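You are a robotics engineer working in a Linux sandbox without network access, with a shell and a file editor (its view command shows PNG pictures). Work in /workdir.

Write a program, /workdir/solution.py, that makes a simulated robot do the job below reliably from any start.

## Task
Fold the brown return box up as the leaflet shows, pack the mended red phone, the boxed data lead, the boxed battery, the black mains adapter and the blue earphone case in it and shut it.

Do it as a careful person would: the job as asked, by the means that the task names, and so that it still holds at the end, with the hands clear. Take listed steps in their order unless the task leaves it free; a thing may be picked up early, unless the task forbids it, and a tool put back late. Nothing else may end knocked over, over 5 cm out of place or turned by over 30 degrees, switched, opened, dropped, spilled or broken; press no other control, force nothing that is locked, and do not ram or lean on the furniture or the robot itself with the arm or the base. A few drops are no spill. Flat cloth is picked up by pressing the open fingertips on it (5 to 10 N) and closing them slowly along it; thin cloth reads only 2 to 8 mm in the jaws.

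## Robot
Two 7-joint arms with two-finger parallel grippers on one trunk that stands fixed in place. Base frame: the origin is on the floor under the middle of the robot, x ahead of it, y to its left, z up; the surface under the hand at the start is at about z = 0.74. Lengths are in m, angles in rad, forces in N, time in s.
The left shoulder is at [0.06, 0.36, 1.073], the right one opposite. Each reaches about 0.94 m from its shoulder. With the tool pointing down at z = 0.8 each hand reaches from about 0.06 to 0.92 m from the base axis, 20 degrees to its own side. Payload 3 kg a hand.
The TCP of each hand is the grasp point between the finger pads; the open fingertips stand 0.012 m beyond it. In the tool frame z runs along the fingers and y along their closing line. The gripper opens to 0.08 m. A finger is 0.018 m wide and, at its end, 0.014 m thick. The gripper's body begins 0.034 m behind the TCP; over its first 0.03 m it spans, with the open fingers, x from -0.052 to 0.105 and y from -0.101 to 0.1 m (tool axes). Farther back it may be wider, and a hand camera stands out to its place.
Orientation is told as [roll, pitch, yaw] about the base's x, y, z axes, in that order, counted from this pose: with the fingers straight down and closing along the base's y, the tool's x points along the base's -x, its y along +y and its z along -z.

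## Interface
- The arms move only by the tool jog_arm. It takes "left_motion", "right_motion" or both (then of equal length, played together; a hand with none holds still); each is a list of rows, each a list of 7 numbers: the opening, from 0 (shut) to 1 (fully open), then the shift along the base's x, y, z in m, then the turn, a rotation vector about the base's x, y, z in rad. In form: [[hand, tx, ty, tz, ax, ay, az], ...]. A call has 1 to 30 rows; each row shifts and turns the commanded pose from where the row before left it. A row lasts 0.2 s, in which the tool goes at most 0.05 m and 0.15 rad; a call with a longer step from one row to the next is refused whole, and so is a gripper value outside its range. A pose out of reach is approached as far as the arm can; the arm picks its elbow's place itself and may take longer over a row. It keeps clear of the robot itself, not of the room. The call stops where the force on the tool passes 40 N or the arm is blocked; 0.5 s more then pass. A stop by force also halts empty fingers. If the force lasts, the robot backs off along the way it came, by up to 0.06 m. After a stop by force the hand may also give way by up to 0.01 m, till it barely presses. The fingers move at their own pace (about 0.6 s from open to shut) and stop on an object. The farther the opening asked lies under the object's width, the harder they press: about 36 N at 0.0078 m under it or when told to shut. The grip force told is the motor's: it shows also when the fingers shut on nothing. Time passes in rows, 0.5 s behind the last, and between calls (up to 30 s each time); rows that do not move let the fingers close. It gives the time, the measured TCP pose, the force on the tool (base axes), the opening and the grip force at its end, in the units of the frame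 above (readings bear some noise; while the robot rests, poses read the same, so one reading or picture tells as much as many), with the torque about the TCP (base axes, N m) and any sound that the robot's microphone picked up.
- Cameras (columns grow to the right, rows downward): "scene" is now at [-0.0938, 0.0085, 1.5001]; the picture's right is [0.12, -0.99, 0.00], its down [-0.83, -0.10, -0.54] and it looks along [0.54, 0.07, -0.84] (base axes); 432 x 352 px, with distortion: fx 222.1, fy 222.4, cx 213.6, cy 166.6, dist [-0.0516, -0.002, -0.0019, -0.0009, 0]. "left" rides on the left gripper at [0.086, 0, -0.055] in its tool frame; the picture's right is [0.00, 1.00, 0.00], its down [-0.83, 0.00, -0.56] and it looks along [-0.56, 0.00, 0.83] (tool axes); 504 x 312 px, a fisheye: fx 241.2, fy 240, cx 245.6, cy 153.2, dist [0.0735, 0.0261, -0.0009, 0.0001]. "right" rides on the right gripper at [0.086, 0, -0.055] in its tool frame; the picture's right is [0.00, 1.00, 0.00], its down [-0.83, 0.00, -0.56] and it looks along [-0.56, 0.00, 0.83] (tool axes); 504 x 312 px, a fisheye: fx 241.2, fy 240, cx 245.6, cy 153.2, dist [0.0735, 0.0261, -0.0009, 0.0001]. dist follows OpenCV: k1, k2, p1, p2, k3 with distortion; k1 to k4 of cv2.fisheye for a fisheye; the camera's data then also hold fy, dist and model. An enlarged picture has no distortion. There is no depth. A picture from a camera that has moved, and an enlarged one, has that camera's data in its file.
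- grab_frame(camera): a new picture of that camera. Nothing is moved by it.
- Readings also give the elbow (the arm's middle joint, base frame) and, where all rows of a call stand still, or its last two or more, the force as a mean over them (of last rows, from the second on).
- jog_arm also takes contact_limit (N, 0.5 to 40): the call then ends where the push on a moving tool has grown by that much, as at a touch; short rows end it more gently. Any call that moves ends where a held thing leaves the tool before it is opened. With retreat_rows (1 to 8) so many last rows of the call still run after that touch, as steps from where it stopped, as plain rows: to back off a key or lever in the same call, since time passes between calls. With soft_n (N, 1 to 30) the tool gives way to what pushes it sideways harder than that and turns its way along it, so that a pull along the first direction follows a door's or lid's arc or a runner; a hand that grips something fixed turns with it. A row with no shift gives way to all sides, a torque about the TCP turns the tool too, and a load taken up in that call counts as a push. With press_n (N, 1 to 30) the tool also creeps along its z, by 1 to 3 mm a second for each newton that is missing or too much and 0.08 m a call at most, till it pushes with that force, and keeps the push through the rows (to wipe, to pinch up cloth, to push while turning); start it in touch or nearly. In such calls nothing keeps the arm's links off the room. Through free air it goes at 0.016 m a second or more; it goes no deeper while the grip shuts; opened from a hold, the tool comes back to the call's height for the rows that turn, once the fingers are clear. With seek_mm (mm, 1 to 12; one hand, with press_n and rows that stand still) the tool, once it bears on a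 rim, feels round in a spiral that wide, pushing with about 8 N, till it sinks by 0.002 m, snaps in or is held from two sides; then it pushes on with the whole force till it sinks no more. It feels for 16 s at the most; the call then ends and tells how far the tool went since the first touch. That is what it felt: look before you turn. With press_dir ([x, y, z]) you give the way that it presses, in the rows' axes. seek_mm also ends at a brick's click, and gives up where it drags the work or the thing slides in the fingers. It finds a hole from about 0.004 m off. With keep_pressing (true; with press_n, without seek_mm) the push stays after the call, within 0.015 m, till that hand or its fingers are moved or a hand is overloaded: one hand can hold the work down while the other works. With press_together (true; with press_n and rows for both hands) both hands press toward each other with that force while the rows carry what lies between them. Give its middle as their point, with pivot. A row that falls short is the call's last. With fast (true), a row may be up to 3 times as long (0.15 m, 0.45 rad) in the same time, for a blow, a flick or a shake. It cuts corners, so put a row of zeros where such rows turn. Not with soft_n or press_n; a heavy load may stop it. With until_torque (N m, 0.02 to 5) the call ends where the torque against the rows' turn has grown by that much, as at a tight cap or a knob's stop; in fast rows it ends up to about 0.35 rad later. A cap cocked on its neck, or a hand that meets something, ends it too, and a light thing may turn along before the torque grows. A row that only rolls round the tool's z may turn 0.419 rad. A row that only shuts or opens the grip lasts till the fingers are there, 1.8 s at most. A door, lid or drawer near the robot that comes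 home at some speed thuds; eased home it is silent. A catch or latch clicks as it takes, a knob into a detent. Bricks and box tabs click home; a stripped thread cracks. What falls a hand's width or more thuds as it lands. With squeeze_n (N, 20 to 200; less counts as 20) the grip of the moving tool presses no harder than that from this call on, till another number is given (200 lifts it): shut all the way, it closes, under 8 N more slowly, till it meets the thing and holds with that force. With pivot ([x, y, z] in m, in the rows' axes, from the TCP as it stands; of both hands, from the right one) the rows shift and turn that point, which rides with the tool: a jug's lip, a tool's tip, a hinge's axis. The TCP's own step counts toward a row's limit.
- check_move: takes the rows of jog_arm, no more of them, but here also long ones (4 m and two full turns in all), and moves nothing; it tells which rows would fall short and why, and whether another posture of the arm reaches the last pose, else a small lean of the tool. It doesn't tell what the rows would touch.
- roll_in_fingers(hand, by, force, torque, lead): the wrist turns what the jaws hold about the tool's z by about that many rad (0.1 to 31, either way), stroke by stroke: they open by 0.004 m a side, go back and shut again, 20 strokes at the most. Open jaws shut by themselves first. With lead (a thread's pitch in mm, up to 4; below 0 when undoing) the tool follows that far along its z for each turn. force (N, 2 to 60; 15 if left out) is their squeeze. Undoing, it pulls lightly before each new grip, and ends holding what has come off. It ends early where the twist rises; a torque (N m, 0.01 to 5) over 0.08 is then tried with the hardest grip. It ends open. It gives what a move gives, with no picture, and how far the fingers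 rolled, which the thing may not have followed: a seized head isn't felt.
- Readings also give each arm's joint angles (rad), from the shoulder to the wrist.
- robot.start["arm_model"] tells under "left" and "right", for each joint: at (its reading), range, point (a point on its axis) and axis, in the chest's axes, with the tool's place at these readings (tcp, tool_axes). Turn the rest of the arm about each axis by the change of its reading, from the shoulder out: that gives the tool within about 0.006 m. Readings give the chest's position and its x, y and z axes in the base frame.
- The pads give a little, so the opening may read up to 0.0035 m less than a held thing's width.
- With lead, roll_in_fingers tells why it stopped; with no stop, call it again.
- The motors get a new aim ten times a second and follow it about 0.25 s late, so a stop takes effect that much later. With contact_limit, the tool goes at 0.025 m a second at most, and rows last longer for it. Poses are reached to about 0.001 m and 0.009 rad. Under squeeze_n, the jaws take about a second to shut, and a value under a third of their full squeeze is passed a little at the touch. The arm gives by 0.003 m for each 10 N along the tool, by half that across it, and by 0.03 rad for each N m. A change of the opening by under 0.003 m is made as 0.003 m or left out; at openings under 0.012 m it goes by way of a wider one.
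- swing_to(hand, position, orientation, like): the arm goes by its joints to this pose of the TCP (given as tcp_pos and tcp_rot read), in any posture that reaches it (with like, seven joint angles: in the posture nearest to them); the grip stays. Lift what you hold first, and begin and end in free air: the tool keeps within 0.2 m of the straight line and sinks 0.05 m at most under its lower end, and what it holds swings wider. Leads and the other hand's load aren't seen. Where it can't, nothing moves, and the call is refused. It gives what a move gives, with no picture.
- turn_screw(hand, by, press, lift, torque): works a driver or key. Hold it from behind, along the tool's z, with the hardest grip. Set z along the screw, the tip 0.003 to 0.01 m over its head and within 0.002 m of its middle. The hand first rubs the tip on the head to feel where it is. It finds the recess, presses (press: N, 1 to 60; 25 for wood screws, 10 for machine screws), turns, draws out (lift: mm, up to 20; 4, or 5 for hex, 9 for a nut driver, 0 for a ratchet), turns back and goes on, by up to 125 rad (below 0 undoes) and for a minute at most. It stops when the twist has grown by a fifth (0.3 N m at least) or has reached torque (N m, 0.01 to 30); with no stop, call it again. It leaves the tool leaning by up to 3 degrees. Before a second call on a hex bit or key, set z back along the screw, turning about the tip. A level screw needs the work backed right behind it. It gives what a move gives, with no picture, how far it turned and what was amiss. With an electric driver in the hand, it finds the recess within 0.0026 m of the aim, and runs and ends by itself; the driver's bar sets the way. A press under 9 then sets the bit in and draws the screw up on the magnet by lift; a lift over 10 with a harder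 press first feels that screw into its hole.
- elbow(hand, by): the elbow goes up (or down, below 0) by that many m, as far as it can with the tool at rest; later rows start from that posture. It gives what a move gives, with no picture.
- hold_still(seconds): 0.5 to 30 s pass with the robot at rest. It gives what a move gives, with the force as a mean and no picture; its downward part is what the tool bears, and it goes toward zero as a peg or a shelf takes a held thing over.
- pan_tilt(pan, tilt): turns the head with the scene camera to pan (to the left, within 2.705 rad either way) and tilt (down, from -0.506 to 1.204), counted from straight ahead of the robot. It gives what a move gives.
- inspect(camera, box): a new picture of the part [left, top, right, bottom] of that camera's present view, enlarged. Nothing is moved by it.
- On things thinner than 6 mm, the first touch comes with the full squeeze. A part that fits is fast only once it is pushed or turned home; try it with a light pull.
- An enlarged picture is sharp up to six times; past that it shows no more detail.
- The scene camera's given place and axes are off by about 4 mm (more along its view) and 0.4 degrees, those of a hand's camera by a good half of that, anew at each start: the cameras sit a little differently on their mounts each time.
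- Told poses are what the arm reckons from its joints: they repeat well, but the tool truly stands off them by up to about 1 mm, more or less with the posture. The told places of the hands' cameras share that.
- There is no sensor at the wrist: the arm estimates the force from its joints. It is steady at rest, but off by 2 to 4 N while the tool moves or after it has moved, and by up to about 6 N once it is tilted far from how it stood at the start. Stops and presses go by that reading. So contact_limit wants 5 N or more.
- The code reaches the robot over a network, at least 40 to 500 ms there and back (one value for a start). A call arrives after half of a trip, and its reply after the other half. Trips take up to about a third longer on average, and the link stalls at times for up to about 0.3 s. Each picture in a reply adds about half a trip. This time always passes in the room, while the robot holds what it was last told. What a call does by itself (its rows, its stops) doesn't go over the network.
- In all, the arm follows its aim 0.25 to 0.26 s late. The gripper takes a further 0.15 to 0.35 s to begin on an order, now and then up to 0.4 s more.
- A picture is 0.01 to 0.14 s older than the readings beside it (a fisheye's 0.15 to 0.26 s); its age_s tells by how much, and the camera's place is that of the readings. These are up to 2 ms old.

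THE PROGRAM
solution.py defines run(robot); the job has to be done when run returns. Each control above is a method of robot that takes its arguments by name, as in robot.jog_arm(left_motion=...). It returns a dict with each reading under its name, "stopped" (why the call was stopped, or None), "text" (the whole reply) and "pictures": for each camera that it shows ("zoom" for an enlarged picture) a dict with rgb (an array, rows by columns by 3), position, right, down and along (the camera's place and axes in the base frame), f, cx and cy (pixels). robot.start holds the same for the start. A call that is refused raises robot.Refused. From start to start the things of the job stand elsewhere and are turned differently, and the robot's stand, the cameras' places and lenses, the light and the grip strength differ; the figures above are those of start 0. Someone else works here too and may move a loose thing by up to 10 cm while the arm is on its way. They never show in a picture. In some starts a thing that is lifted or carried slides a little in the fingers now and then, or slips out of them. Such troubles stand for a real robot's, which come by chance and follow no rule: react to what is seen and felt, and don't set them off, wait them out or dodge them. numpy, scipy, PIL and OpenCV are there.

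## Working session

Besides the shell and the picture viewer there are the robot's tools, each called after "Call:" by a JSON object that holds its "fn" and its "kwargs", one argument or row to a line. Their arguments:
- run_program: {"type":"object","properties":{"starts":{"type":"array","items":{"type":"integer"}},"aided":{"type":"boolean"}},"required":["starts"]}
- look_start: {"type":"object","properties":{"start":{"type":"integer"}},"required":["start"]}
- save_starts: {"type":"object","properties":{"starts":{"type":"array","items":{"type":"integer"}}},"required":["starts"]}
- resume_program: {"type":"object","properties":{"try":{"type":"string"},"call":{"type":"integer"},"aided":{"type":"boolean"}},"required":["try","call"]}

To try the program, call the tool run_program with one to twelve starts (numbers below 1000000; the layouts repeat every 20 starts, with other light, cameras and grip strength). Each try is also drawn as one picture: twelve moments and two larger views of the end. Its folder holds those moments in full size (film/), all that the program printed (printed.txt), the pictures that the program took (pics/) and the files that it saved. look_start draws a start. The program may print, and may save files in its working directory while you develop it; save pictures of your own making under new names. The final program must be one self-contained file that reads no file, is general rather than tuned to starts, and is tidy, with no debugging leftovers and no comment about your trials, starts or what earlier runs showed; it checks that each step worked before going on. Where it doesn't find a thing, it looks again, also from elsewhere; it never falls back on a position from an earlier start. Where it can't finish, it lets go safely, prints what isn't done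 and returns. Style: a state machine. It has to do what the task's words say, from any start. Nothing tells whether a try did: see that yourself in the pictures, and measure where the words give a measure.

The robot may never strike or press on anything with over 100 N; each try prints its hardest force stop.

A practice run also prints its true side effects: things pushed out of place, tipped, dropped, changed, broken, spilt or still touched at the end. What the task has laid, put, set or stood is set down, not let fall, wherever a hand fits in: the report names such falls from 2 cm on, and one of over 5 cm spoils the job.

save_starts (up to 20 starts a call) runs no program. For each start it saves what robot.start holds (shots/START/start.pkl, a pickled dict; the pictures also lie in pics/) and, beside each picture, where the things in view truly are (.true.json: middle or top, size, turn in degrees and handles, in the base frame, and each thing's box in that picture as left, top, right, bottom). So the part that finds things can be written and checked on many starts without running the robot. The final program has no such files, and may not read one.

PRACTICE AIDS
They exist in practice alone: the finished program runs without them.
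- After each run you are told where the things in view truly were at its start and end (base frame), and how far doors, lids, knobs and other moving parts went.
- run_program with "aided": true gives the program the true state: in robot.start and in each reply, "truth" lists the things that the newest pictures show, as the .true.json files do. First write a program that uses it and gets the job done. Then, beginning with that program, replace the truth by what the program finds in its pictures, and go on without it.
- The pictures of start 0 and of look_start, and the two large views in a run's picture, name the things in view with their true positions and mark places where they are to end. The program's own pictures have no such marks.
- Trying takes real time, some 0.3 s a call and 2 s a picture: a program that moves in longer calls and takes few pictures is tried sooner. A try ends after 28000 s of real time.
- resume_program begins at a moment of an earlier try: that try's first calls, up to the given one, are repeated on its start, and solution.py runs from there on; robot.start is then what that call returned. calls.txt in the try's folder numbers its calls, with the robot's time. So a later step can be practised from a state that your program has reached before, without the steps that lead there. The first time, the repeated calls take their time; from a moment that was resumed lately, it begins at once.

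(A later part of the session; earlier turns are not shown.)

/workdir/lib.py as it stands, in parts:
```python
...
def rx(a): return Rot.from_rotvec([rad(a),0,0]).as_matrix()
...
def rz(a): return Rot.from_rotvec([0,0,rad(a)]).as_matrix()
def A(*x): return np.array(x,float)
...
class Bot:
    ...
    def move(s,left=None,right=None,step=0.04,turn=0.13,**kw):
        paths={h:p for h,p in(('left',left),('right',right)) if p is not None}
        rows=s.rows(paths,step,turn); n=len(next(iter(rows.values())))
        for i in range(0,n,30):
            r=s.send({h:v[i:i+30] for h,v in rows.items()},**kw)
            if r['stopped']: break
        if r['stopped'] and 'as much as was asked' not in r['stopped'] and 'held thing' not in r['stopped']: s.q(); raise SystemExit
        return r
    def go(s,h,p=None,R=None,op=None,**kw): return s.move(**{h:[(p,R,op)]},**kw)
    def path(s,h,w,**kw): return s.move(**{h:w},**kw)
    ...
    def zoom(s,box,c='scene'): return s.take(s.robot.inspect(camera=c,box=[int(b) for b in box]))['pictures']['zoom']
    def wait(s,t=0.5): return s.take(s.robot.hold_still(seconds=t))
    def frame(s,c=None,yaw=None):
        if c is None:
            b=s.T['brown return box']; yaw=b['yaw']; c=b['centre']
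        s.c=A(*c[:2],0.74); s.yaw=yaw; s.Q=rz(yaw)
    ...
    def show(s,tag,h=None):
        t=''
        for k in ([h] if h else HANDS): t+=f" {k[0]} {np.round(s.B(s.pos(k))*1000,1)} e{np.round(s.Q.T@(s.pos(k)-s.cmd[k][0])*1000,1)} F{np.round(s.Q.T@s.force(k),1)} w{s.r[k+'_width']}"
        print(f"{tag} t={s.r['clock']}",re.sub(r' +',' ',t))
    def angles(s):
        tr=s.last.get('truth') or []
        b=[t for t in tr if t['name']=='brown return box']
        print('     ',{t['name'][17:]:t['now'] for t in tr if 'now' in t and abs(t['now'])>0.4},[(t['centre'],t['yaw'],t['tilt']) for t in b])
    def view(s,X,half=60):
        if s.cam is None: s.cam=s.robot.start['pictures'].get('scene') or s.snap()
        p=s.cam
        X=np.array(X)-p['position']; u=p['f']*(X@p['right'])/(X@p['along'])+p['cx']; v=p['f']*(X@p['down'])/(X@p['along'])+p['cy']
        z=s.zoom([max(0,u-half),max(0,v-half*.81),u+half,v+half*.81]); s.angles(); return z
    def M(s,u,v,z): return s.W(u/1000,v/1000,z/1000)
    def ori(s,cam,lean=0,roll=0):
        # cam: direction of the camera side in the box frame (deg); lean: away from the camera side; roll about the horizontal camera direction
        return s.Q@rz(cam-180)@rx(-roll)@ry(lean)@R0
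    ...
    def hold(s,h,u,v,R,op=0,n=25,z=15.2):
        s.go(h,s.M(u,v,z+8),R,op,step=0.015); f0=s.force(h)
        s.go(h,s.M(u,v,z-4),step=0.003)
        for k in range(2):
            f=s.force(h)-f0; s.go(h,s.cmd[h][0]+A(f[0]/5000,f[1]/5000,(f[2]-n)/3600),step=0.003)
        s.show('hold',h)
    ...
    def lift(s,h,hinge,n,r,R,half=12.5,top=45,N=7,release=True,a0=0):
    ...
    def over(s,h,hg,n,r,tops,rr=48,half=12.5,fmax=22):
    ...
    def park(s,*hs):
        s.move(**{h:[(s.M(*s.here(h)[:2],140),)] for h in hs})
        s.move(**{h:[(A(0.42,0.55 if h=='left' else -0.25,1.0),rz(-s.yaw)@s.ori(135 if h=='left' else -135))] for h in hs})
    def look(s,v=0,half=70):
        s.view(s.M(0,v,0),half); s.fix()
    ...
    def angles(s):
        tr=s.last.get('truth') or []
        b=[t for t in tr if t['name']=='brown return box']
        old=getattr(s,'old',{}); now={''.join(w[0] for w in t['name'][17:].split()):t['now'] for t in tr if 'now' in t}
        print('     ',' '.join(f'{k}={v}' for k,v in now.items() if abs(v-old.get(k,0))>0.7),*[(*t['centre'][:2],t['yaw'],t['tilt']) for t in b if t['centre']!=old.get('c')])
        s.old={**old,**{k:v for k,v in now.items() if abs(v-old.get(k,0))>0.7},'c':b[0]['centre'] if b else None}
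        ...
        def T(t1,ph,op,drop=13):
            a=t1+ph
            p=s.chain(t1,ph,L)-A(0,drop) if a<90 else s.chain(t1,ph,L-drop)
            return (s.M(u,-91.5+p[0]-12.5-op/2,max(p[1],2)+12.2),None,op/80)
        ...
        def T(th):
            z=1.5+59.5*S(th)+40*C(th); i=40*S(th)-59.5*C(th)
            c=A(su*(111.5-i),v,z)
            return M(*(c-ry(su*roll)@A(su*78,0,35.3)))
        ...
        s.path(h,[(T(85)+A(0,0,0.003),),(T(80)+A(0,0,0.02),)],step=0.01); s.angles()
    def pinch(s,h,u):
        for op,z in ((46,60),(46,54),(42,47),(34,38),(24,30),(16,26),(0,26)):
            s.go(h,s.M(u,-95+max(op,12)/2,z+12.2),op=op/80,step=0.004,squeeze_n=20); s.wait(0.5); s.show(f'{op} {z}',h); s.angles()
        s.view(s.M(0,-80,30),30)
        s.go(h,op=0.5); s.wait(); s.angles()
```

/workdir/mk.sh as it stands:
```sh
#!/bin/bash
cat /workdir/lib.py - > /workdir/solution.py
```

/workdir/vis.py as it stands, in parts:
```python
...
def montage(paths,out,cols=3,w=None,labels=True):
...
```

Call:
{"fn": "resume_program", "kwargs": {
  "try": "runs/023_start0",
  "call": 142,
  "aided": true
}}

```text
start 0: the program ran to its end; ended at 342 s after 69 calls; force stops 0; side effects: none; picture: runs/031_start0/film.png
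truly, at the start (base frame, m): brown return box middle [0.434, 0.16, 0.741], turned 3.0 degrees; mended red phone middle [0.329, -0.192, 0.752], turned -90.0 degrees; brown return box inside top [0.434, 0.162, 0.743], turned 3.0 degrees; boxed data lead middle [0.404, -0.174, 0.752], turned -90.0 degrees; boxed battery middle [0.478, -0.212, 0.752], turned -90.0 degrees; black mains adapter middle [0.549, -0.168, 0.754], turned -90.0 degrees; blue earphone case middle [0.599, -0.23, 0.753], turned -90.0 degrees; box leaflet middle [0.789, 0.08, 0.873], turned -89.0 degrees; grey goods tray middle [0.461, -0.192, 0.744], turned -90.0 degrees; white charging lead middle [0.567, -0.31, 0.742]; brown return box right side middle [0.576, 0.167, 0.741], turned to 0.0 degrees (shut 90.0, open 0.0); black charging lead middle [0.567, -0.434, 0.742]; brown return box right front ear middle [0.581, 0.049, 0.741], turned to -0.0 degrees (shut 90.0, open 0.0); small flat plug middle [0.666, -0.284, 0.744], turned -90.0 degrees; wide plug middle [0.667, -0.336, 0.744], turned -90.0 degrees; brown return box right back ear middle [0.57, 0.284, 0.741], turned to 0.0 degrees (shut 90.0, open 0.0)
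truly, at the end (base frame, m): brown return box middle [0.514, 0.161, 0.742], turned 0.0 degrees; mended red phone middle [0.329, -0.192, 0.752], turned -90.0 degrees; brown return box inside top [0.514, 0.163, 0.743], turned 0.0 degrees; boxed data lead middle [0.404, -0.174, 0.752], turned -90.0 degrees; boxed battery middle [0.478, -0.212, 0.752], turned -90.0 degrees; black mains adapter middle [0.549, -0.168, 0.754], turned -90.0 degrees; blue earphone case middle [0.599, -0.23, 0.753], turned -90.0 degrees; grey goods tray middle [0.461, -0.192, 0.744], turned -90.0 degrees; brown return box lid flap middle [0.517, 0.513, 0.741], turned to -0.0 degrees (shut 90.0, open 0.0); brown return box left lid wing middle [0.385, 0.405, 0.742], turned to 0.0 degrees (shut 90.0, open 0.0); white charging lead middle [0.567, -0.31, 0.742]; brown return box lid middle [0.516, 0.401, 0.741], turned to 0.0 degrees (shut 90.0, open 0.0); black charging lead middle [0.567, -0.434, 0.742]; small flat plug middle [0.666, -0.284, 0.744], turned -90.0 degrees; brown return box wall top middle [0.513, 0.034, 0.794], turned to 57.3 degrees (shut 90.0, open 0.0); wide plug middle [0.667, -0.336, 0.744], turned -90.0 degrees
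truly, parts that move: brown return box right side turns from 90 (shut) to 0 (open) degrees: 0 at the start, 0 to 90.3 on the way, 77.9 at the end; brown return box right front ear turns from 90 (shut) to 0 (open) degrees: -0 at the start, -0 to 115.9 on the way, 87.8 at the end; brown return box right back ear turns from 90 (shut) to 0 (open) degrees: 0 at the start, 0 to 86.5 on the way, 85.7 at the end; brown return box lid flap turns from 90 (shut) to 0 (open) degrees: -0 at the start, -0 to -0 on the way, -0 at the end; brown return box left lid wing turns from 90 (shut) to 0 (open) degrees: 0 at the start, 0 to 0 on the way, 0 at the end; brown return box lid turns from 90 (shut) to 0 (open) degrees: 0 at the start, 0 to 0 on the way, 0 at the end; brown return box inner wall turns from 90 (shut) to 0 (open) degrees: -0 at the start, -0.9 to 65.1 on the way, 35.7 at the end; brown return box left back ear turns from 90 (shut) to 0 (open) degrees: 86.2 at the start, 84.9 to 87.3 on the way, 84.9 at the end
t=58.7 fw=29.7 (0.513, 0.171, 1.0, 0)
a(70, 66, 42) t=291.8  r [ 63.6 -106.8 113.8] e[1.6 0.2 0.7] F[-0.6 -1.9 0.7] w0.042
      iw=8.0 wt=54.5 fw=72.4
a(88, 62, 46) t=294.0  r [ 63.4 -80.6 106.8] e[1.4 0.7 0.7] F[-2.9 -1.6 1.6] w0.0457
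      rfe=103.3 wt=50.6 fw=90.3 rs=75.4 ls=76.2
a(89, 82, 46) t=295.9  r [ 63.7 -69.9 91.6] e[1.7 2.3 4.7] F[-3.1 -0.6 7.4] w0.046
      rfe=114.8 iw=14.6 wt=56.5 fw=93.9 rs=78.8 ls=79.4
      wt=57.7
      rfe=115.8 wt=59.8 rs=79.6 ls=80.2
up82 t=303.2  l [ 2.3 88.7 43.5] e[ 0.4 -1.3 1.6] F[-0.5 0.5 0.7] w0.0 r [ 63.7 -70.1 89.7] e[1.7 2.1 2.8] F[-2.9 0.7 4.8] w0.046
      iw=13.4 wt=61.2 fw=93.1 lbe=85.5 ls=80.9
up88 t=304.2  l [ 8.7 89. 40.4] e[ 0.2 -1. 2.1] F[-1.7 0.1 3.7] w0.0 r [ 63.8 -71.5 89.2] e[1.8 0.7 2.3] F[-3.1 -2.5 4.5] w0.0457
      rfe=114.2 wt=63.3 fw=91.7 ls=85.5
up92 t=305.2  l [13. 89.2 38.2] e[ 0.3 -0.8 2.7] F[-1. -1.5 6.5] w0.0 r [ 63.9 -72. 88.9] e[1.9 0.2 2. ] F[-2.8 -3.3 4.1] w0.0455
      wt=64.3 fw=91.0 ls=89.5
      wt=65.1 rs=80.4
up82 t=309.6  l [-1.9 89.3 43.1] e[ 0.1 -0.7 1.2] F[ 0.5 -1. 0.8] w0.0 r [ 64.2 -71.5 88.4] e[2.2 0.7 1.5] F[-1.9 -2. 3.1] w0.0457
      iw=12.2 wt=66.3
up88 t=310.7  l [-8.4 89.4 40.5] e[ 0.2 -0.6 2.2] F[ 0.9 -0.3 2.2] w0.0 r [ 64. -71.7 87.7] e[2. 0.5 0.8] F[-0.5 -1.6 1.8] w0.0457
      rfe=103.4 wt=68.0 rs=84.2
up92 t=311.8  l [-11.7 89.1 38. ] e[ 1.1 -0.9 2.5] F[0.1 0.4 5.4] w0.0 r [ 63.9 -71.8 87.7] e[1.9 0.4 0.8] F[ 0.3 -2.1 1.6] w0.0457
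      rfe=96.0 iw=11.2 rbe=85.8 rs=87.7 ls=86.1
      wt=68.7
      rfe=94.5 iw=9.2 wt=70.4 rs=87.0 lfe=96.6
46 60 t=320.5  r [ 63.9 -70.5 74.2] e[1.9 1.5 2. ] F[-0.6 0.2 4.1] w0.046
      wt=82.9 iw=12.7 fw=90.3 rs=88.3 ls=88.4
46 54 t=322.7  r [ 63.9 -70.7 69.1] e[1.9 1.3 2.9] F[-2.7 -1.9 5.5] w0.0457
      wt=84.5 iw=18.6 ls=89.2
42 47 t=325.4  r [ 64.1 -71.8 61.2] e[2.1 2.2 2. ] F[-1.1 -0.2 4.3] w0.0418
      rfe=92.6 wt=96.1 rs=90.2 lfe=92.6 ls=90.2
34 38 t=328.1  r [ 64.1 -75.5 52.9] e[2.1 2.5 2.7] F[-1.8 1. 5.6] w0.0345
      rfe=91.7 wt=98.0 iw=34.5 lfe=91.6
24 30 t=330.5  r [ 63.8 -81.1 45.6] e[1.8 1.9 3.4] F[-2.6 0.3 5.5] w0.0245
      rfe=90.6 iw=54.4 lfe=90.5 (0.513, 0.169, 1.0, 0)
16 26 t=332.7  r [ 63.9 -83.1 43.2] e[1.9 3.9 5. ] F[-1.8 1.9 8.8] w0.02
      rfe=89.6 iw=63.8 fw=89.6 wt=96.7 lfe=89.6 (0.513, 0.17, 1.0, 0)
0 26 t=334.7  r [ 64. -84.2 43.3] e[2. 4.8 5.1] F[-0.4 5.2 8.1] w0.0198
      iw=65.1 (0.513, 0.169, 1.0, 0)
      
      fw=88.6 iw=53.4 wt=92.3 rs=89.4 ls=89.4
      wt=57.3 (0.514, 0.161, 0.0, 0)
```

```bash
cd /workdir; tail -32 runs/031_start0/calls.txt | tr '\n' ';'; ls runs/031_start0/pics;  python3 -c "
from vis import *
import glob
montage(sorted(glob.glob('runs/031_start0/pics/*zoom.png'))[-4:],'v/m.png',2,640)"
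```

```text
180 303.2 s jog_arm;181 304.2 s jog_arm;182 305.2 s jog_arm;183 306.9 s jog_arm;184 308.4 s jog_arm;185 309.6 s jog_arm;186 310.7 s jog_arm;187 311.8 s jog_arm;188 313.4 s jog_arm;189 314.5 s jog_arm;190 317.7 s jog_arm;191 317.8 s inspect;192 319.3 s jog_arm;193 320.5 s hold_still;194 321.6 s jog_arm;195 322.7 s hold_still;196 324.3 s jog_arm;197 325.4 s hold_still;198 326.8 s jog_arm;199 328.1 s hold_still;200 329.3 s jog_arm;201 330.5 s hold_still;202 331.5 s jog_arm;203 332.7 s hold_still;204 333.5 s jog_arm;205 334.7 s hold_still;206 334.8 s inspect;207 337.0 s jog_arm;208 338.2 s hold_still;209 339.4 s jog_arm;210 342.1 s jog_arm;211 342.2 s inspect;177_scene.json
177_scene.png
178_zoom.json
178_zoom.png
215_zoom.json
215_zoom.png
229_zoom.json
229_zoom.png
245_zoom.json
245_zoom.png
250_zoom.json
250_zoom.png
```

View /workdir/v/m.png

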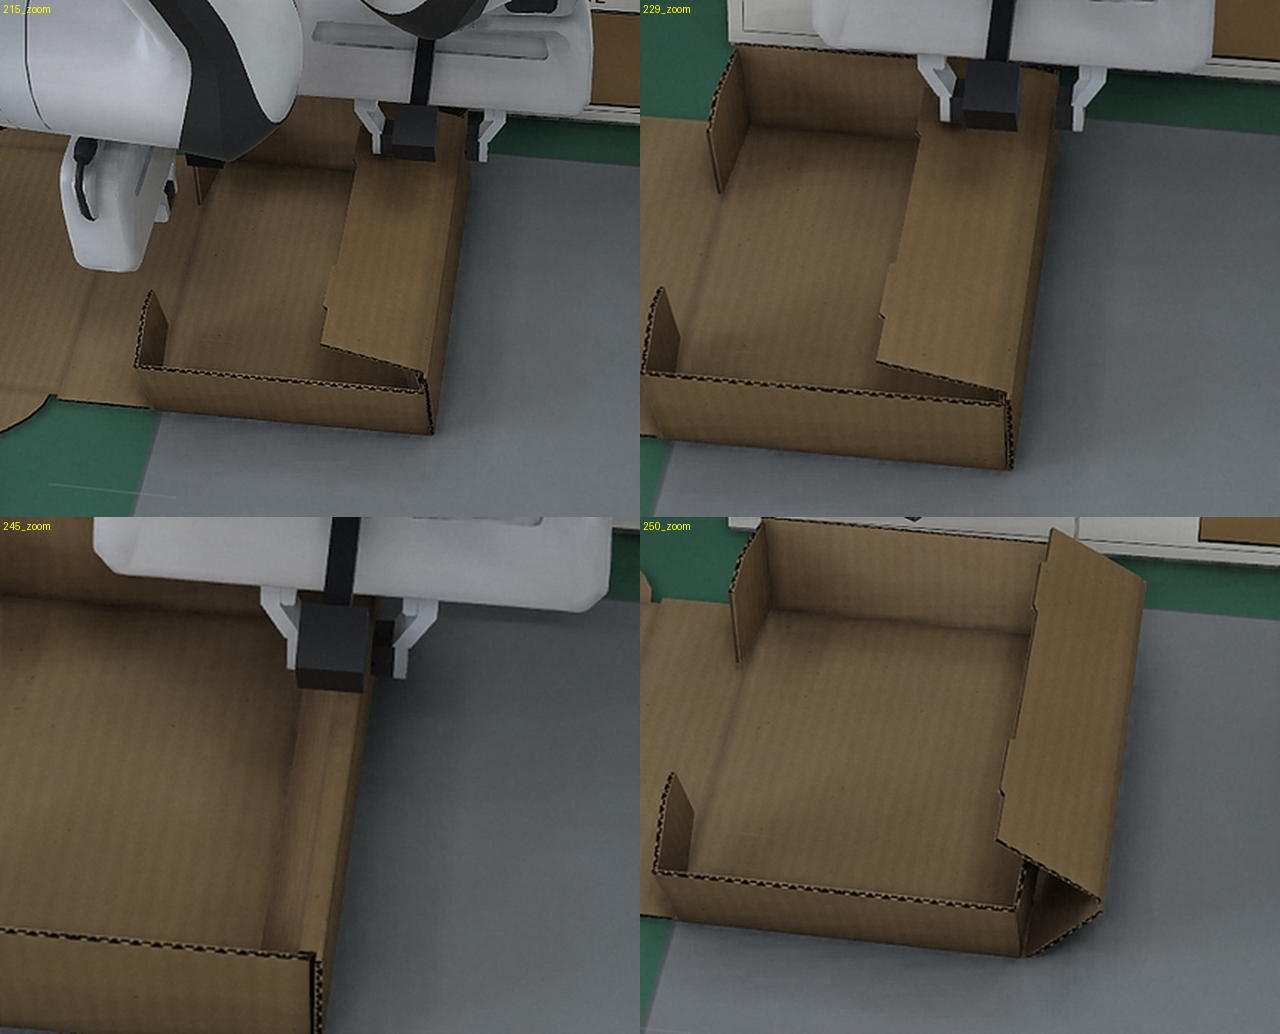

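```bash
cd /workdir; python3 - <<'E'
s=open('lib.py').read()
i=s.index("    def pinch")
s=s[:i]+'''    def pinch(s,h,u):
        for op,z in ((46,58),(43,47),(36,38),(30,30),(36,20),(28,20),(22,20),(16,20),(0,20)):
            s.go(h,s.M(u,-93.5+max(op,12)/2,z+12.2),op=op/80,step=0.004,squeeze_n=200); s.wait(0.5); s.show(f'{op} {z}',h); s.angles()
        s.view(s.M(0,-80,30),30)
        s.go(h,op=0.5); s.wait(); s.angles()
'''
open('lib.py','w').write(s)
E
./mk.sh <<'E'
def run(robot):
    b=Bot(robot); b.frame((0.512,0.170),0.35); M=b.M; u=62
    b.pinch('right',u)
    b.park('right'); b.view(M(0,-50,0),40)
E
```

```text
(no output)
```

Call:
{"fn": "resume_program", "kwargs": {
  "try": "runs/031_start0",
  "call": 191,
  "aided": true
}}

```text
start 0: the program ran to its end; ended at 349 s after 25 calls; force stops 0; side effects: none; picture: runs/032_start0/film.png
truly, at the start (base frame, m): brown return box middle [0.434, 0.16, 0.741], turned 3.0 degrees; mended red phone middle [0.329, -0.192, 0.752], turned -90.0 degrees; brown return box inside top [0.434, 0.162, 0.743], turned 3.0 degrees; boxed data lead middle [0.404, -0.174, 0.752], turned -90.0 degrees; boxed battery middle [0.478, -0.212, 0.752], turned -90.0 degrees; black mains adapter middle [0.549, -0.168, 0.754], turned -90.0 degrees; blue earphone case middle [0.599, -0.23, 0.753], turned -90.0 degrees; box leaflet middle [0.789, 0.08, 0.873], turned -89.0 degrees; grey goods tray middle [0.461, -0.192, 0.744], turned -90.0 degrees; white charging lead middle [0.567, -0.31, 0.742]; brown return box right side middle [0.576, 0.167, 0.741], turned to 0.0 degrees (shut 90.0, open 0.0); black charging lead middle [0.567, -0.434, 0.742]; brown return box right front ear middle [0.581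, 0.049, 0.741], turned to -0.0 degrees (shut 90.0, open 0.0); small flat plug middle [0.666, -0.284, 0.744], turned -90.0 degrees; wide plug middle [0.667, -0.336, 0.744], turned -90.0 degrees; brown return box right back ear middle [0.57, 0.284, 0.741], turned to 0.0 degrees (shut 90.0, open 0.0)
truly, at the end (base frame, m): brown return box middle [0.52, 0.161, 0.741], turned 0.0 degrees; mended red phone middle [0.329, -0.192, 0.752], turned -90.0 degrees; brown return box inside top [0.52, 0.162, 0.743], turned 0.0 degrees; boxed data lead middle [0.404, -0.174, 0.752], turned -90.0 degrees; boxed battery middle [0.478, -0.212, 0.752], turned -90.0 degrees; black mains adapter middle [0.549, -0.168, 0.754], turned -90.0 degrees; blue earphone case middle [0.599, -0.23, 0.753], turned -90.0 degrees; grey goods tray middle [0.461, -0.192, 0.744], turned -90.0 degrees; brown return box lid flap middle [0.522, 0.513, 0.742], turned to 0.0 degrees (shut 90.0, open 0.0); brown return box left lid wing middle [0.39, 0.405, 0.742], turned to 0.0 degrees (shut 90.0, open 0.0); white charging lead middle [0.567, -0.31, 0.742]; brown return box lid middle [0.521, 0.4, 0.741], turned to 0.0 degrees (shut 90.0, open 0.0); black charging lead middle [0.567, -0.434, 0.742]; small flat plug middle [0.666, -0.284, 0.744], turned -90.0 degrees; brown return box wall top middle [0.519, 0.034, 0.794], turned to 57.2 degrees (shut 90.0, open 0.0); wide plug middle [0.667, -0.336, 0.744], turned -90.0 degrees
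truly, parts that move: brown return box right side turns from 90 (shut) to 0 (open) degrees: 0 at the start, 0 to 90.5 on the way, 77.9 at the end; brown return box right front ear turns from 90 (shut) to 0 (open) degrees: -0 at the start, -0 to 115.9 on the way, 87.3 at the end; brown return box right back ear turns from 90 (shut) to 0 (open) degrees: 0 at the start, 0 to 86.5 on the way, 85.6 at the end; brown return box lid flap turns from 90 (shut) to 0 (open) degrees: -0 at the start, -0 to -0 on the way, 0 at the end; brown return box left lid wing turns from 90 (shut) to 0 (open) degrees: 0 at the start, 0 to 0 on the way, 0 at the end; brown return box lid turns from 90 (shut) to 0 (open) degrees: 0 at the start, 0 to 0 on the way, 0 at the end; brown return box inner wall turns from 90 (shut) to 0 (open) degrees: -0 at the start, -0.9 to 77.7 on the way, 43.2 at the end; brown return box left back ear turns from 90 (shut) to 0 (open) degrees: 86.2 at the start, 84.8 to 87.3 on the way, 84.8 at the end
46 58 t=320.7  r [ 63.6 -70.4 72.2] e[1.6 0.1 2. ] F[ 1.4 -1.5 6.1] w0.0457
      rfe=95.3 wt=82.5 iw=15.5 fw=90.6 rs=88.3 lfe=97.3 rbe=85.8 ls=88.6 (0.513, 0.171, 1.0, 0)
43 47 t=323.1  r [ 62.7 -71.3 61. ] e[0.7 0.7 1.8] F[ 0.6 -0.2 4.1] w0.043
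      rfe=93.7 wt=96.9 iw=17.1 rs=90.5 lfe=93.7 ls=90.5
36 38 t=325.6  r [ 62.1 -73.7 52.4] e[0.1 1.8 2.2] F[-0.1 1. 5. ] w0.036
      rfe=92.4 wt=98.5 iw=32.1 lfe=92.4
30 30 t=328.1  r [ 61.6 -76.5 43.8] e[-0.4 2. 1.6] F[-0.2 1.1 4.2] w0.0305
      rfe=91.1 iw=48.8 lfe=91.1 (0.513, 0.172, 1.0, 0)
36 20 t=330.5  r [ 61.6 -74.2 32.3] e[-0.4 1.3 0.1] F[-1.4 0.4 1.9] w0.0365
      rfe=90.0 iw=51.4 lfe=90.0
28 20 t=333.0  r [ 61.5 -78.4 32.2] e[-0.5 1.1 0. ] F[-2.7 -0.4 3.2] w0.029
      iw=58.4 wt=97.0 (0.513, 0.17, 1.0, 0)
22 20 t=335.6  r [ 61.8 -82.1 32.3] e[-0.2 0.4 0.1] F[-2.2 -0.5 2.3] w0.0238
      iw=65.7 fw=89.1 wt=95.8 (0.515, 0.17, 0.0, 0)
16 20 t=338.1  r [ 62.5 -85.5 32.8] e[0.5 0. 0.6] F[-0.8 -0.7 2.3] w0.0215
      iw=75.0 wt=89.1 rs=89.1 ls=89.1 (0.515, 0.168, 0.0, 0)
0 20 t=340.6  r [ 62.2 -87.1 32.8] e[0.2 0.4 0.6] F[-3.3 -0.5 2. ] w0.0208
      iw=77.5 wt=87.4 (0.515, 0.166, 0.0, 0)
      
      iw=68.6 wt=85.0
      wt=57.2 lbe=84.8 (0.52, 0.161, 0.0, 0)
```

```bash
cd /workdir; python3 - <<'E'
s=open('lib.py').read()
i=s.index("    def pinch")
s=s[:i]+'''    def pinch(s,h,u):
        R=s.cmd[h][1]
        for op,z in ((46,58),(43,47),(36,38),(30,30),(36,22),(26,22),(0,22)):
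            s.go(h,s.M(u,-93.5+max(op,20)/2,z+12.2),op=op/80,step=0.004,squeeze_n=200)
        s.wait(0.5); s.show(f'{op} {z}',h); s.angles()
        for ro in (3,6,9,12,15):
            w=s.r[h+'_width']*1000
            s.go(h,s.M(*(A(u,-93.5,22)+rx(ro)@A(0,w/2,12.2))),s.Q@rx(ro)@s.Q.T@R,turn=0.03); s.show(f'roll{ro}',h); s.angles()
            if s.r[h+'_width']<0.012: break
        s.go(h,s.M(u,-88,34.2),R,turn=0.03); s.show('back',h); s.angles()
        s.view(s.M(0,-80,30),30)
        s.go(h,op=0.5); s.wait(); s.angles()
'''
open('lib.py','w').write(s)
E
./mk.sh <<'E'
def run(robot):
    b=Bot(robot); b.frame((0.513,0.171),0.35); M=b.M; u=62
    RL=b.ori(179,0,12)
    b.move(left=[(M(-10,78,150),RL,0),(M(-10,78,90),)])
    b.hold('left',-10,78,RL,0,z=17.3)
    b.pinch('right',u)
    b.park('right','left'); b.view(M(0,-50,0),40)
E
```

```text
(no output)
```

Call:
{"fn": "resume_program", "kwargs": {
  "try": "runs/031_start0",
  "call": 191,
  "aided": true
}}

```text
start 0: the program ran to its end; ended at 335 s after 11 calls; force stops 1, the hardest at 40 N; side effects: return box is still touched; return box front is still touched; return box inner is still touched; picture: runs/033_start0/film.png
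truly, at the start (base frame, m): brown return box middle [0.434, 0.16, 0.741], turned 3.0 degrees; mended red phone middle [0.329, -0.192, 0.752], turned -90.0 degrees; brown return box inside top [0.434, 0.162, 0.743], turned 3.0 degrees; boxed data lead middle [0.404, -0.174, 0.752], turned -90.0 degrees; boxed battery middle [0.478, -0.212, 0.752], turned -90.0 degrees; black mains adapter middle [0.549, -0.168, 0.754], turned -90.0 degrees; blue earphone case middle [0.599, -0.23, 0.753], turned -90.0 degrees; box leaflet middle [0.789, 0.08, 0.873], turned -89.0 degrees; grey goods tray middle [0.461, -0.192, 0.744], turned -90.0 degrees; white charging lead middle [0.567, -0.31, 0.742]; brown return box right side middle [0.576, 0.167, 0.741], turned to 0.0 degrees (shut 90.0, open 0.0); black charging lead middle [0.567, -0.434, 0.742]; brown return box right front ear middle [0.581, 0.049, 0.741], turned to -0.0 degrees (shut 90.0, open 0.0); small flat plug middle [0.666, -0.284, 0.744], turned -90.0 degrees; wide plug middle [0.667, -0.336, 0.744], turned -90.0 degrees; brown return box right back ear middle [0.57, 0.284, 0.741], turned to 0.0 degrees (shut 90.0, open 0.0)
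truly, at the end (base frame, m): brown return box middle [0.513, 0.173, 0.741], turned 1.0 degrees; mended red phone middle [0.329, -0.192, 0.752], turned -90.0 degrees; brown return box inside top [0.513, 0.175, 0.743], turned 1.0 degrees; boxed data lead middle [0.404, -0.174, 0.752], turned -90.0 degrees; boxed battery middle [0.478, -0.212, 0.752], turned -90.0 degrees; black mains adapter middle [0.549, -0.168, 0.754], turned -90.0 degrees; blue earphone case middle [0.599, -0.23, 0.753], turned -90.0 degrees; brown return box right front ear middle [0.596, 0.086, 0.772], turned to 90.9 degrees (shut 90.0, open 0.0); brown return box back wall middle [0.511, 0.295, 0.741], turned to -0.0 degrees (shut 90.0, open 0.0); brown return box inner wall middle [0.514, 0.1, 0.774], turned to 60.3 degrees (shut 90.0, open 0.0); brown return box front wall middle [0.514, 0.081, 0.772], turned to 90.4 degrees (shut 90.0, open 0.0); brown return box wall top middle [0.514, 0.085, 0.802], turned to 97.6 degrees (shut 90.0, open 0.0); brown return box left back ear middle [0.43, 0.263, 0.772], turned to 84.9 degrees (shut 90.0, open 0.0); brown return box right back ear middle [0.594, 0.264, 0.772], turned to 85.8 degrees (shut 90.0, open 0.0); brown return box right side middle [0.624, 0.174, 0.772], turned to 90.4 degrees (shut 90.0, open 0.0); brown return box left side middle [0.402, 0.171, 0.772], turned to 90.4 degrees (shut 90.0, open 0.0)
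truly, parts that move: brown return box right side turns from 90 (shut) to 0 (open) degrees: 0 at the start, 0 to 90.4 on the way, 90.4 at the end; brown return box right front ear turns from 90 (shut) to 0 (open) degrees: -0 at the start, -0 to 95.3 on the way, 90.9 at the end; brown return box right back ear turns from 90 (shut) to 0 (open) degrees: 0 at the start, 0 to 85.8 on the way, 85.8 at the end; brown return box inner wall turns from 90 (shut) to 0 (open) degrees: 9.2 at the start, 8.9 to 60.4 on the way, 60.3 at the end; brown return box wall top turns from 90 (shut) to 0 (open) degrees: 70.4 at the start, 70.4 to 98.1 on the way, 97.6 at the end; brown return box front wall turns from 90 (shut) to 0 (open) degrees: 90.5 at the start, 90.4 to 90.6 on the way, 90.4 at the end; brown return box left front ear turns from 90 (shut) to 0 (open) degrees: 96.6 at the start, 96.6 to 96.6 on the way, 96.6 at the end; brown return box left side turns from 90 (shut) to 0 (open) degrees: 86.2 at the start, 86.2 to 90.4 on the way, 90.4 at the end
hold t=326.8  l [-11. 79.5 15.4] e[0.5 1.7 8.8] F[-2. -0.9 20.3] w0.0
  TEXT ['stopped in row 2 (left hand): the force on the tool passed its limit at 40 N (the readings are from after the stop); the commanded pose is now the mea']
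   q [[0.38, 0.449, -0.073, 2.45, 0.906, 0.279, -0.567], [0.284, 0.991, 0.532, 1.457, -0.424, 0.96, 0.88]]
```

```bash
cd /workdir; python3 - <<'E'
s=open('lib.py').read()
s=s.replace("""        for ro in (3,6,9,12,15):""","""        RL=s.ori(179,0,12); s.hold('left',-10,78,RL,0,z=17.3,n=15)
        for ro in (3,6,9,12,15):""")
s=s.replace("s.show(f'roll{ro}',h)","s.show(f'roll{ro}')")
open('lib.py','w').write(s)
E
./mk.sh <<'E'
def run(robot):
    b=Bot(robot); b.frame((0.513,0.171),0.35); M=b.M; u=62
    RL=b.ori(179,0,12)
    b.move(left=[(M(-10,78,150),RL,0),(M(-10,78,40),)])
    b.pinch('right',u)
    b.park('right','left'); b.view(M(0,-50,0),40)
E
```

```text
(no output)
```

Call:
{"fn": "resume_program", "kwargs": {
  "try": "runs/031_start0",
  "call": 191,
  "aided": true
}}

```text
start 0: the program ran to its end; ended at 352 s after 24 calls; force stops 0; side effects: none; picture: runs/034_start0/film.png
truly, at the start (base frame, m): brown return box middle [0.434, 0.16, 0.741], turned 3.0 degrees; mended red phone middle [0.329, -0.192, 0.752], turned -90.0 degrees; brown return box inside top [0.434, 0.162, 0.743], turned 3.0 degrees; boxed data lead middle [0.404, -0.174, 0.752], turned -90.0 degrees; boxed battery middle [0.478, -0.212, 0.752], turned -90.0 degrees; black mains adapter middle [0.549, -0.168, 0.754], turned -90.0 degrees; blue earphone case middle [0.599, -0.23, 0.753], turned -90.0 degrees; box leaflet middle [0.789, 0.08, 0.873], turned -89.0 degrees; grey goods tray middle [0.461, -0.192, 0.744], turned -90.0 degrees; white charging lead middle [0.567, -0.31, 0.742]; brown return box right side middle [0.576, 0.167, 0.741], turned to 0.0 degrees (shut 90.0, open 0.0); black charging lead middle [0.567, -0.434, 0.742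]; brown return box right front ear middle [0.581, 0.049, 0.741], turned to -0.0 degrees (shut 90.0, open 0.0); small flat plug middle [0.666, -0.284, 0.744], turned -90.0 degrees; wide plug middle [0.667, -0.336, 0.744], turned -90.0 degrees; brown return box right back ear middle [0.57, 0.284, 0.741], turned to 0.0 degrees (shut 90.0, open 0.0)
truly, at the end (base frame, m): brown return box middle [0.513, 0.169, 0.742], turned 1.0 degrees; mended red phone middle [0.329, -0.192, 0.752], turned -90.0 degrees; brown return box inside top [0.513, 0.171, 0.743], turned 1.0 degrees; boxed data lead middle [0.404, -0.174, 0.752], turned -90.0 degrees; boxed battery middle [0.478, -0.212, 0.752], turned -90.0 degrees; black mains adapter middle [0.549, -0.168, 0.754], turned -90.0 degrees; blue earphone case middle [0.599, -0.23, 0.753], turned -90.0 degrees; grey goods tray middle [0.461, -0.192, 0.744], turned -90.0 degrees; brown return box lid flap middle [0.509, 0.521, 0.741], turned to -0.0 degrees (shut 90.0, open 0.0); brown return box left lid wing middle [0.38, 0.411, 0.742], turned to 0.0 degrees (shut 90.0, open 0.0); white charging lead middle [0.567, -0.31, 0.742]; brown return box lid middle [0.511, 0.408, 0.741], turned to 0.0 degrees (shut 90.0, open 0.0); black charging lead middle [0.567, -0.434, 0.742]; small flat plug middle [0.666, -0.284, 0.744], turned -90.0 degrees; brown return box right lid wing middle [0.641, 0.414, 0.742], turned to 0.1 degrees (shut 90.0, open 0.0); wide plug middle [0.667, -0.336, 0.744], turned -90.0 degrees
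truly, parts that move: brown return box right side turns from 90 (shut) to 0 (open) degrees: 0 at the start, 0 to 90.4 on the way, 88.7 at the end; brown return box right front ear turns from 90 (shut) to 0 (open) degrees: -0 at the start, -0 to 95.3 on the way, 89.6 at the end; brown return box right back ear turns from 90 (shut) to 0 (open) degrees: 0 at the start, 0 to 85.8 on the way, 85.7 at the end; brown return box inner wall turns from 90 (shut) to 0 (open) degrees: 9.2 at the start, 9 to 110.3 on the way, 99.3 at the end; brown return box wall top turns from 90 (shut) to 0 (open) degrees: 70.4 at the start, 69.8 to 97.8 on the way, 79.9 at the end; brown return box front wall turns from 90 (shut) to 0 (open) degrees: 90.5 at the start, 89.1 to 90.6 on the way, 89.6 at the end; brown return box left front ear turns from 90 (shut) to 0 (open) degrees: 96.6 at the start, 96.6 to 96.6 on the way, 96.6 at the end; brown return box left side turns from 90 (shut) to 0 (open) degrees: 86.2 at the start, 86.2 to 90.4 on the way, 88.7 at the end
  TEXT ['stopped in row 3 (right hand): the held thing left the tool; the commanded pose is now the measured one']
0 22 t=333.1  r [ 63.3 -84.6 35. ] e[ 1.3 -1.1 0.8] F[-1.3 -1.2 2.7] w0.0205
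      rfe=89.7 iw=76.2 fw=89.4 wt=88.0 lbe=84.9 rbe=85.7 rs=89.1 ls=89.1 (0.513, 0.169, 1.0, 0)
hold t=337.4  l [-10.4 78.9 15.6] e[0.4 1. 5.6] F[-3.2 -1.4 12.4] w0.0
roll3 t=338.4  l [-10.5 78.8 15.4] e[0.3 0.9 5.4] F[-3.5 -0.7 12.2] w0.0 r [ 63.2 -87.1 34.8] e[ 1.2 -2.2 0.1] F[ 0.1 -4.2 1. ] w0.016
      iw=92.3 wt=77.4 (0.513, 0.169, 1.0, 0)
roll6 t=340.1  l [-10.5 78.9 15.4] e[0.3 1. 5.4] F[-2.9 -0.6 12.7] w0.0 r [ 63.3 -89.1 34.8] e[ 1.3 -2.3 -0.2] F[ 1. -3.7 0. ] w0.012
      iw=104.8 wt=70.5 rs=88.3 ls=88.3
roll9 t=341.2  l [-10.5 78.9 15.4] e[0.3 1. 5.4] F[-3.5 -1. 12.9] w0.0 r [ 63.1 -90. 35. ] e[ 1.1 -0.5 0. ] F[ 2. 2. -0.5] w0.011
      iw=110.3 wt=69.8
  TEXT ['heard: click, click']
back t=343.1  r [ 63.2 -89.9 34.4] e[ 1.2 -1.9 0.2] F[ 0.8 -2.6 0.6] w0.0095
      iw=100.2 wt=80.1
      
      iw=99.3
       (0.513, 0.169, 1.0, 0)
```

```bash
cd /workdir; tail -3 runs/034_start0/calls.txt; cat >> lib.py <<'E'
    def shift2(s,x,y,yaw=0):
        R=s.ori(180); M=s.M; h='right'
        s.path(h,[(M(0,-88,120),R,0.5),(M(0,-88,50),)],step=0.025); s.go(h,op=0,squeeze_n=20); s.wait(0.6)
        y0=s.yaw; s.frame((x,y),yaw)
        s.go(h,s.M(0,-88,50),rz(yaw-y0)@R,step=0.012,turn=0.03); s.show('slid',h)
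        s.go(h,op=0.5); s.park(h); s.look(100,90)
E
./mk.sh <<'E'
def run(robot):
    b=Bot(robot); b.look(100,90); M=b.M
    b.shift2(0.4225,-0.005)
    RL=b.ori(90); RR=b.ori(0,20)
    b.move(left=[(M(150,350,150),RL,0),(M(180,290,60),)],right=[(M(-70,0,170),b.ori(-90),0),(M(-70,200,150),RR,0),(M(-70,200,90),)])
    b.hold('right',-70,200,RR,0,z=16.9)
    n=(1,0)
    d=b.lift('left',(105,285),n,56,RL); print('d',d)
    b.over('left',(105+d,290),n,56,(160,170,176,182),rr=43)
    b.park('left','right'); b.look(100,90)
    b.shift2(0.515,-0.005)
    RL=b.ori(180,25); RR=b.ori(-90)
    b.move(left=[(M(40,330,200),RL,0),(M(20,310,50),)],right=[(M(-150,100,200),RR,0),(M(-180,235,80),)])
    b.hold('left',20,310,RL,0,z=17.2)
    n=(-1,0)
    d=b.lift('right',(-105,235),n,56,RR); print('d',d)
    b.over('right',(-105-d,230),n,56,(160,170,176,182),rr=43)
    b.park('left','right'); b.look(100,90)
E
```

```text
213 348.6 s jog_arm
214 351.4 s jog_arm
215 351.5 s inspect
```

Call:
{"fn": "resume_program", "kwargs": {
  "try": "runs/034_start0",
  "call": 214,
  "aided": true
}}

```text
start 0: the program ran to its end; ended at 467 s after 74 calls; force stops 0; side effects: none; picture: runs/035_start0/film.png
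truly, at the start (base frame, m): brown return box middle [0.434, 0.16, 0.741], turned 3.0 degrees; mended red phone middle [0.329, -0.192, 0.752], turned -90.0 degrees; brown return box inside top [0.434, 0.162, 0.743], turned 3.0 degrees; boxed data lead middle [0.404, -0.174, 0.752], turned -90.0 degrees; boxed battery middle [0.478, -0.212, 0.752], turned -90.0 degrees; black mains adapter middle [0.549, -0.168, 0.754], turned -90.0 degrees; blue earphone case middle [0.599, -0.23, 0.753], turned -90.0 degrees; box leaflet middle [0.789, 0.08, 0.873], turned -89.0 degrees; grey goods tray middle [0.461, -0.192, 0.744], turned -90.0 degrees; white charging lead middle [0.567, -0.31, 0.742]; brown return box right side middle [0.576, 0.167, 0.741], turned to 0.0 degrees (shut 90.0, open 0.0); black charging lead middle [0.567, -0.434, 0.742]; brown return box right front ear middle [0.581, 0.049, 0.741], turned to -0.0 degrees (shut 90.0, open 0.0); small flat plug middle [0.666, -0.284, 0.744], turned -90.0 degrees; wide plug middle [0.667, -0.336, 0.744], turned -90.0 degrees; brown return box right back ear middle [0.57, 0.284, 0.741], turned to 0.0 degrees (shut 90.0, open 0.0)
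truly, at the end (base frame, m): brown return box middle [0.515, -0.003, 0.742], turned 0.0 degrees; mended red phone middle [0.329, -0.192, 0.752], turned -90.0 degrees; brown return box inside top [0.515, -0.002, 0.743], turned 0.0 degrees; boxed data lead middle [0.404, -0.174, 0.752], turned -90.0 degrees; boxed battery middle [0.478, -0.212, 0.752], turned -90.0 degrees; black mains adapter middle [0.549, -0.168, 0.754], turned -90.0 degrees; blue earphone case middle [0.599, -0.23, 0.753], turned -90.0 degrees; grey goods tray middle [0.461, -0.192, 0.744], turned -90.0 degrees; brown return box wall top middle [0.515, -0.092, 0.803], turned to 80.2 degrees (shut 90.0, open 0.0); brown return box left front ear middle [0.432, -0.092, 0.773], turned to 89.6 degrees (shut 90.0, open 0.0); brown return box front wall middle [0.515, -0.095, 0.772], turned to 89.6 degrees (shut 90.0, open 0.0); brown return box inner wall middle [0.515, -0.088, 0.774], turned to 99.0 degrees (shut 90.0, open 0.0); white charging lead middle [0.567, -0.31, 0.742]; brown return box right front ear middle [0.598, -0.091, 0.773], turned to 89.6 degrees (shut 90.0, open 0.0); brown return box left side middle [0.402, -0.004, 0.772], turned to 88.7 degrees (shut 90.0, open 0.0); brown return box lid flap middle [0.513, 0.348, 0.742], turned to 0.1 degrees (shut 90.0, open 0.0)
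truly, parts that move: brown return box right side turns from 90 (shut) to 0 (open) degrees: 0 at the start, 0 to 90.4 on the way, 88.7 at the end; brown return box right front ear turns from 90 (shut) to 0 (open) degrees: -0 at the start, -0 to 95.3 on the way, 89.6 at the end; brown return box right back ear turns from 90 (shut) to 0 (open) degrees: 0 at the start, 0 to 85.8 on the way, 85.7 at the end; brown return box inner wall turns from 90 (shut) to 0 (open) degrees: 9.2 at the start, 9 to 110.3 on the way, 99 at the end; brown return box wall top turns from 90 (shut) to 0 (open) degrees: 70.4 at the start, 69.8 to 97.8 on the way, 80.2 at the end; brown return box front wall turns from 90 (shut) to 0 (open) degrees: 90.5 at the start, 89.1 to 90.6 on the way, 89.6 at the end; brown return box left front ear turns from 90 (shut) to 0 (open) degrees: 96.6 at the start, 89.6 to 96.6 on the way, 89.6 at the end; brown return box left side turns from 90 (shut) to 0 (open) degrees: 86.2 at the start, 86.2 to 90.4 on the way, 88.7 at the end
       (0.513, 0.169, 1.0, 0)
frame [0.513 0.169 0.74 ] 0.53
slid t=364.1  r [ 0. -87. 50.] e[-0. 1. -0.] F[-1.2 0.4 -1.5] w0.0095
      wt=79.9 fw=89.6 iw=99.3 lfe=89.6 rfe=89.6 (0.423, -0.004, 0.0, 0)
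frame [ 0.423 -0.004  0.74 ] -0.0
hold t=380.2  r [-70.3 200.8 17.1] e[0.1 3.1 9.8] F[-1.6 -1.7 20.8] w0.0
edge 3 f=6.7 t=387.2  l [171.9 285.8 15.6] e[2.9 0.8 2.6] F[ 7. -1.6 -0.4] w0.0
  push [ 5.3  0.4 -0.8  0.3 -0.1] -5.299999999999997
      lbe=84.9 rbe=85.7 ls=88.7 rs=88.7
      
d -1.5999999999999943
fold160 t=399.1  l [ 75.8 290.2 31.3] e[-0.2 0.2 1.4] F[-1.1 -0.9 -0.6] w0.0
      
fold170 t=400.1  l [ 73.4 290.6 24.6] e[-0.4 0.6 1.9] F[ 0.5 -1.2 1.4] w0.0
      
fold176 t=401.1  l [ 73.2 290.3 20.1] e[0.1 0.3 1.8] F[ 0.5 -0.2 1.5] w0.0
      
fold182 t=401.9  l [ 72.7 290.3 15.2] e[-0.2 0.3 1.4] F[-0.4 -0.2 0.7] w0.0
      
      
      
frame [ 0.423 -0.004  0.74 ] -0.0
slid t=420.9  r [ -2. -86.5 49.5] e[-2. 1.5 -0.5] F[-2.5 -0.7 -2.4] w0.0095
       (0.514, -0.003, 0.0, 0)
frame [ 0.514 -0.003  0.74 ] 0.18
hold t=434.5  l [ 20.3 310.6 17.3] e[2.7 0.1 9.5] F[-4.9 -0.9 23.8] w0.0
edge 5 f=7.7 t=444.2  r [-173.1 237.1 12.2] e[-7.1 2.1 -0.8] F[-9. 0. -0.7] w0.0
  push [8.  9.3 7.2 9.2 7.1] 0.27928388513945634
      llw=48.7 (0.515, -0.004, 0.0, 0)
      llw=20.2
d -0.428819269922343
fold160 t=455.9  r [-79.5 232.4 31.6] e[-2.3 2.4 1.7] F[-2.2 0.6 1.7] w0.0
      llw=157.5
fold170 t=456.9  r [-76.9 232.2 25. ] e[-1.9 2.2 2.3] F[-2.3 1.2 3.4] w0.0
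      llw=166.7
fold176 t=457.8  r [-76.5 232.3 21.5] e[-2.2 2.3 3.2] F[-1.3 1. 2.5] w0.0
      llw=171.3
fold182 t=458.6  r [-76.2 232.1 20. ] e[-2.1 2.1 6.2] F[-2.6 -1.4 9.9] w0.0
      
      llw=94.5
       (0.515, -0.003, 0.0, 0)
frame [ 0.515 -0.003  0.74 ] 0.35
```

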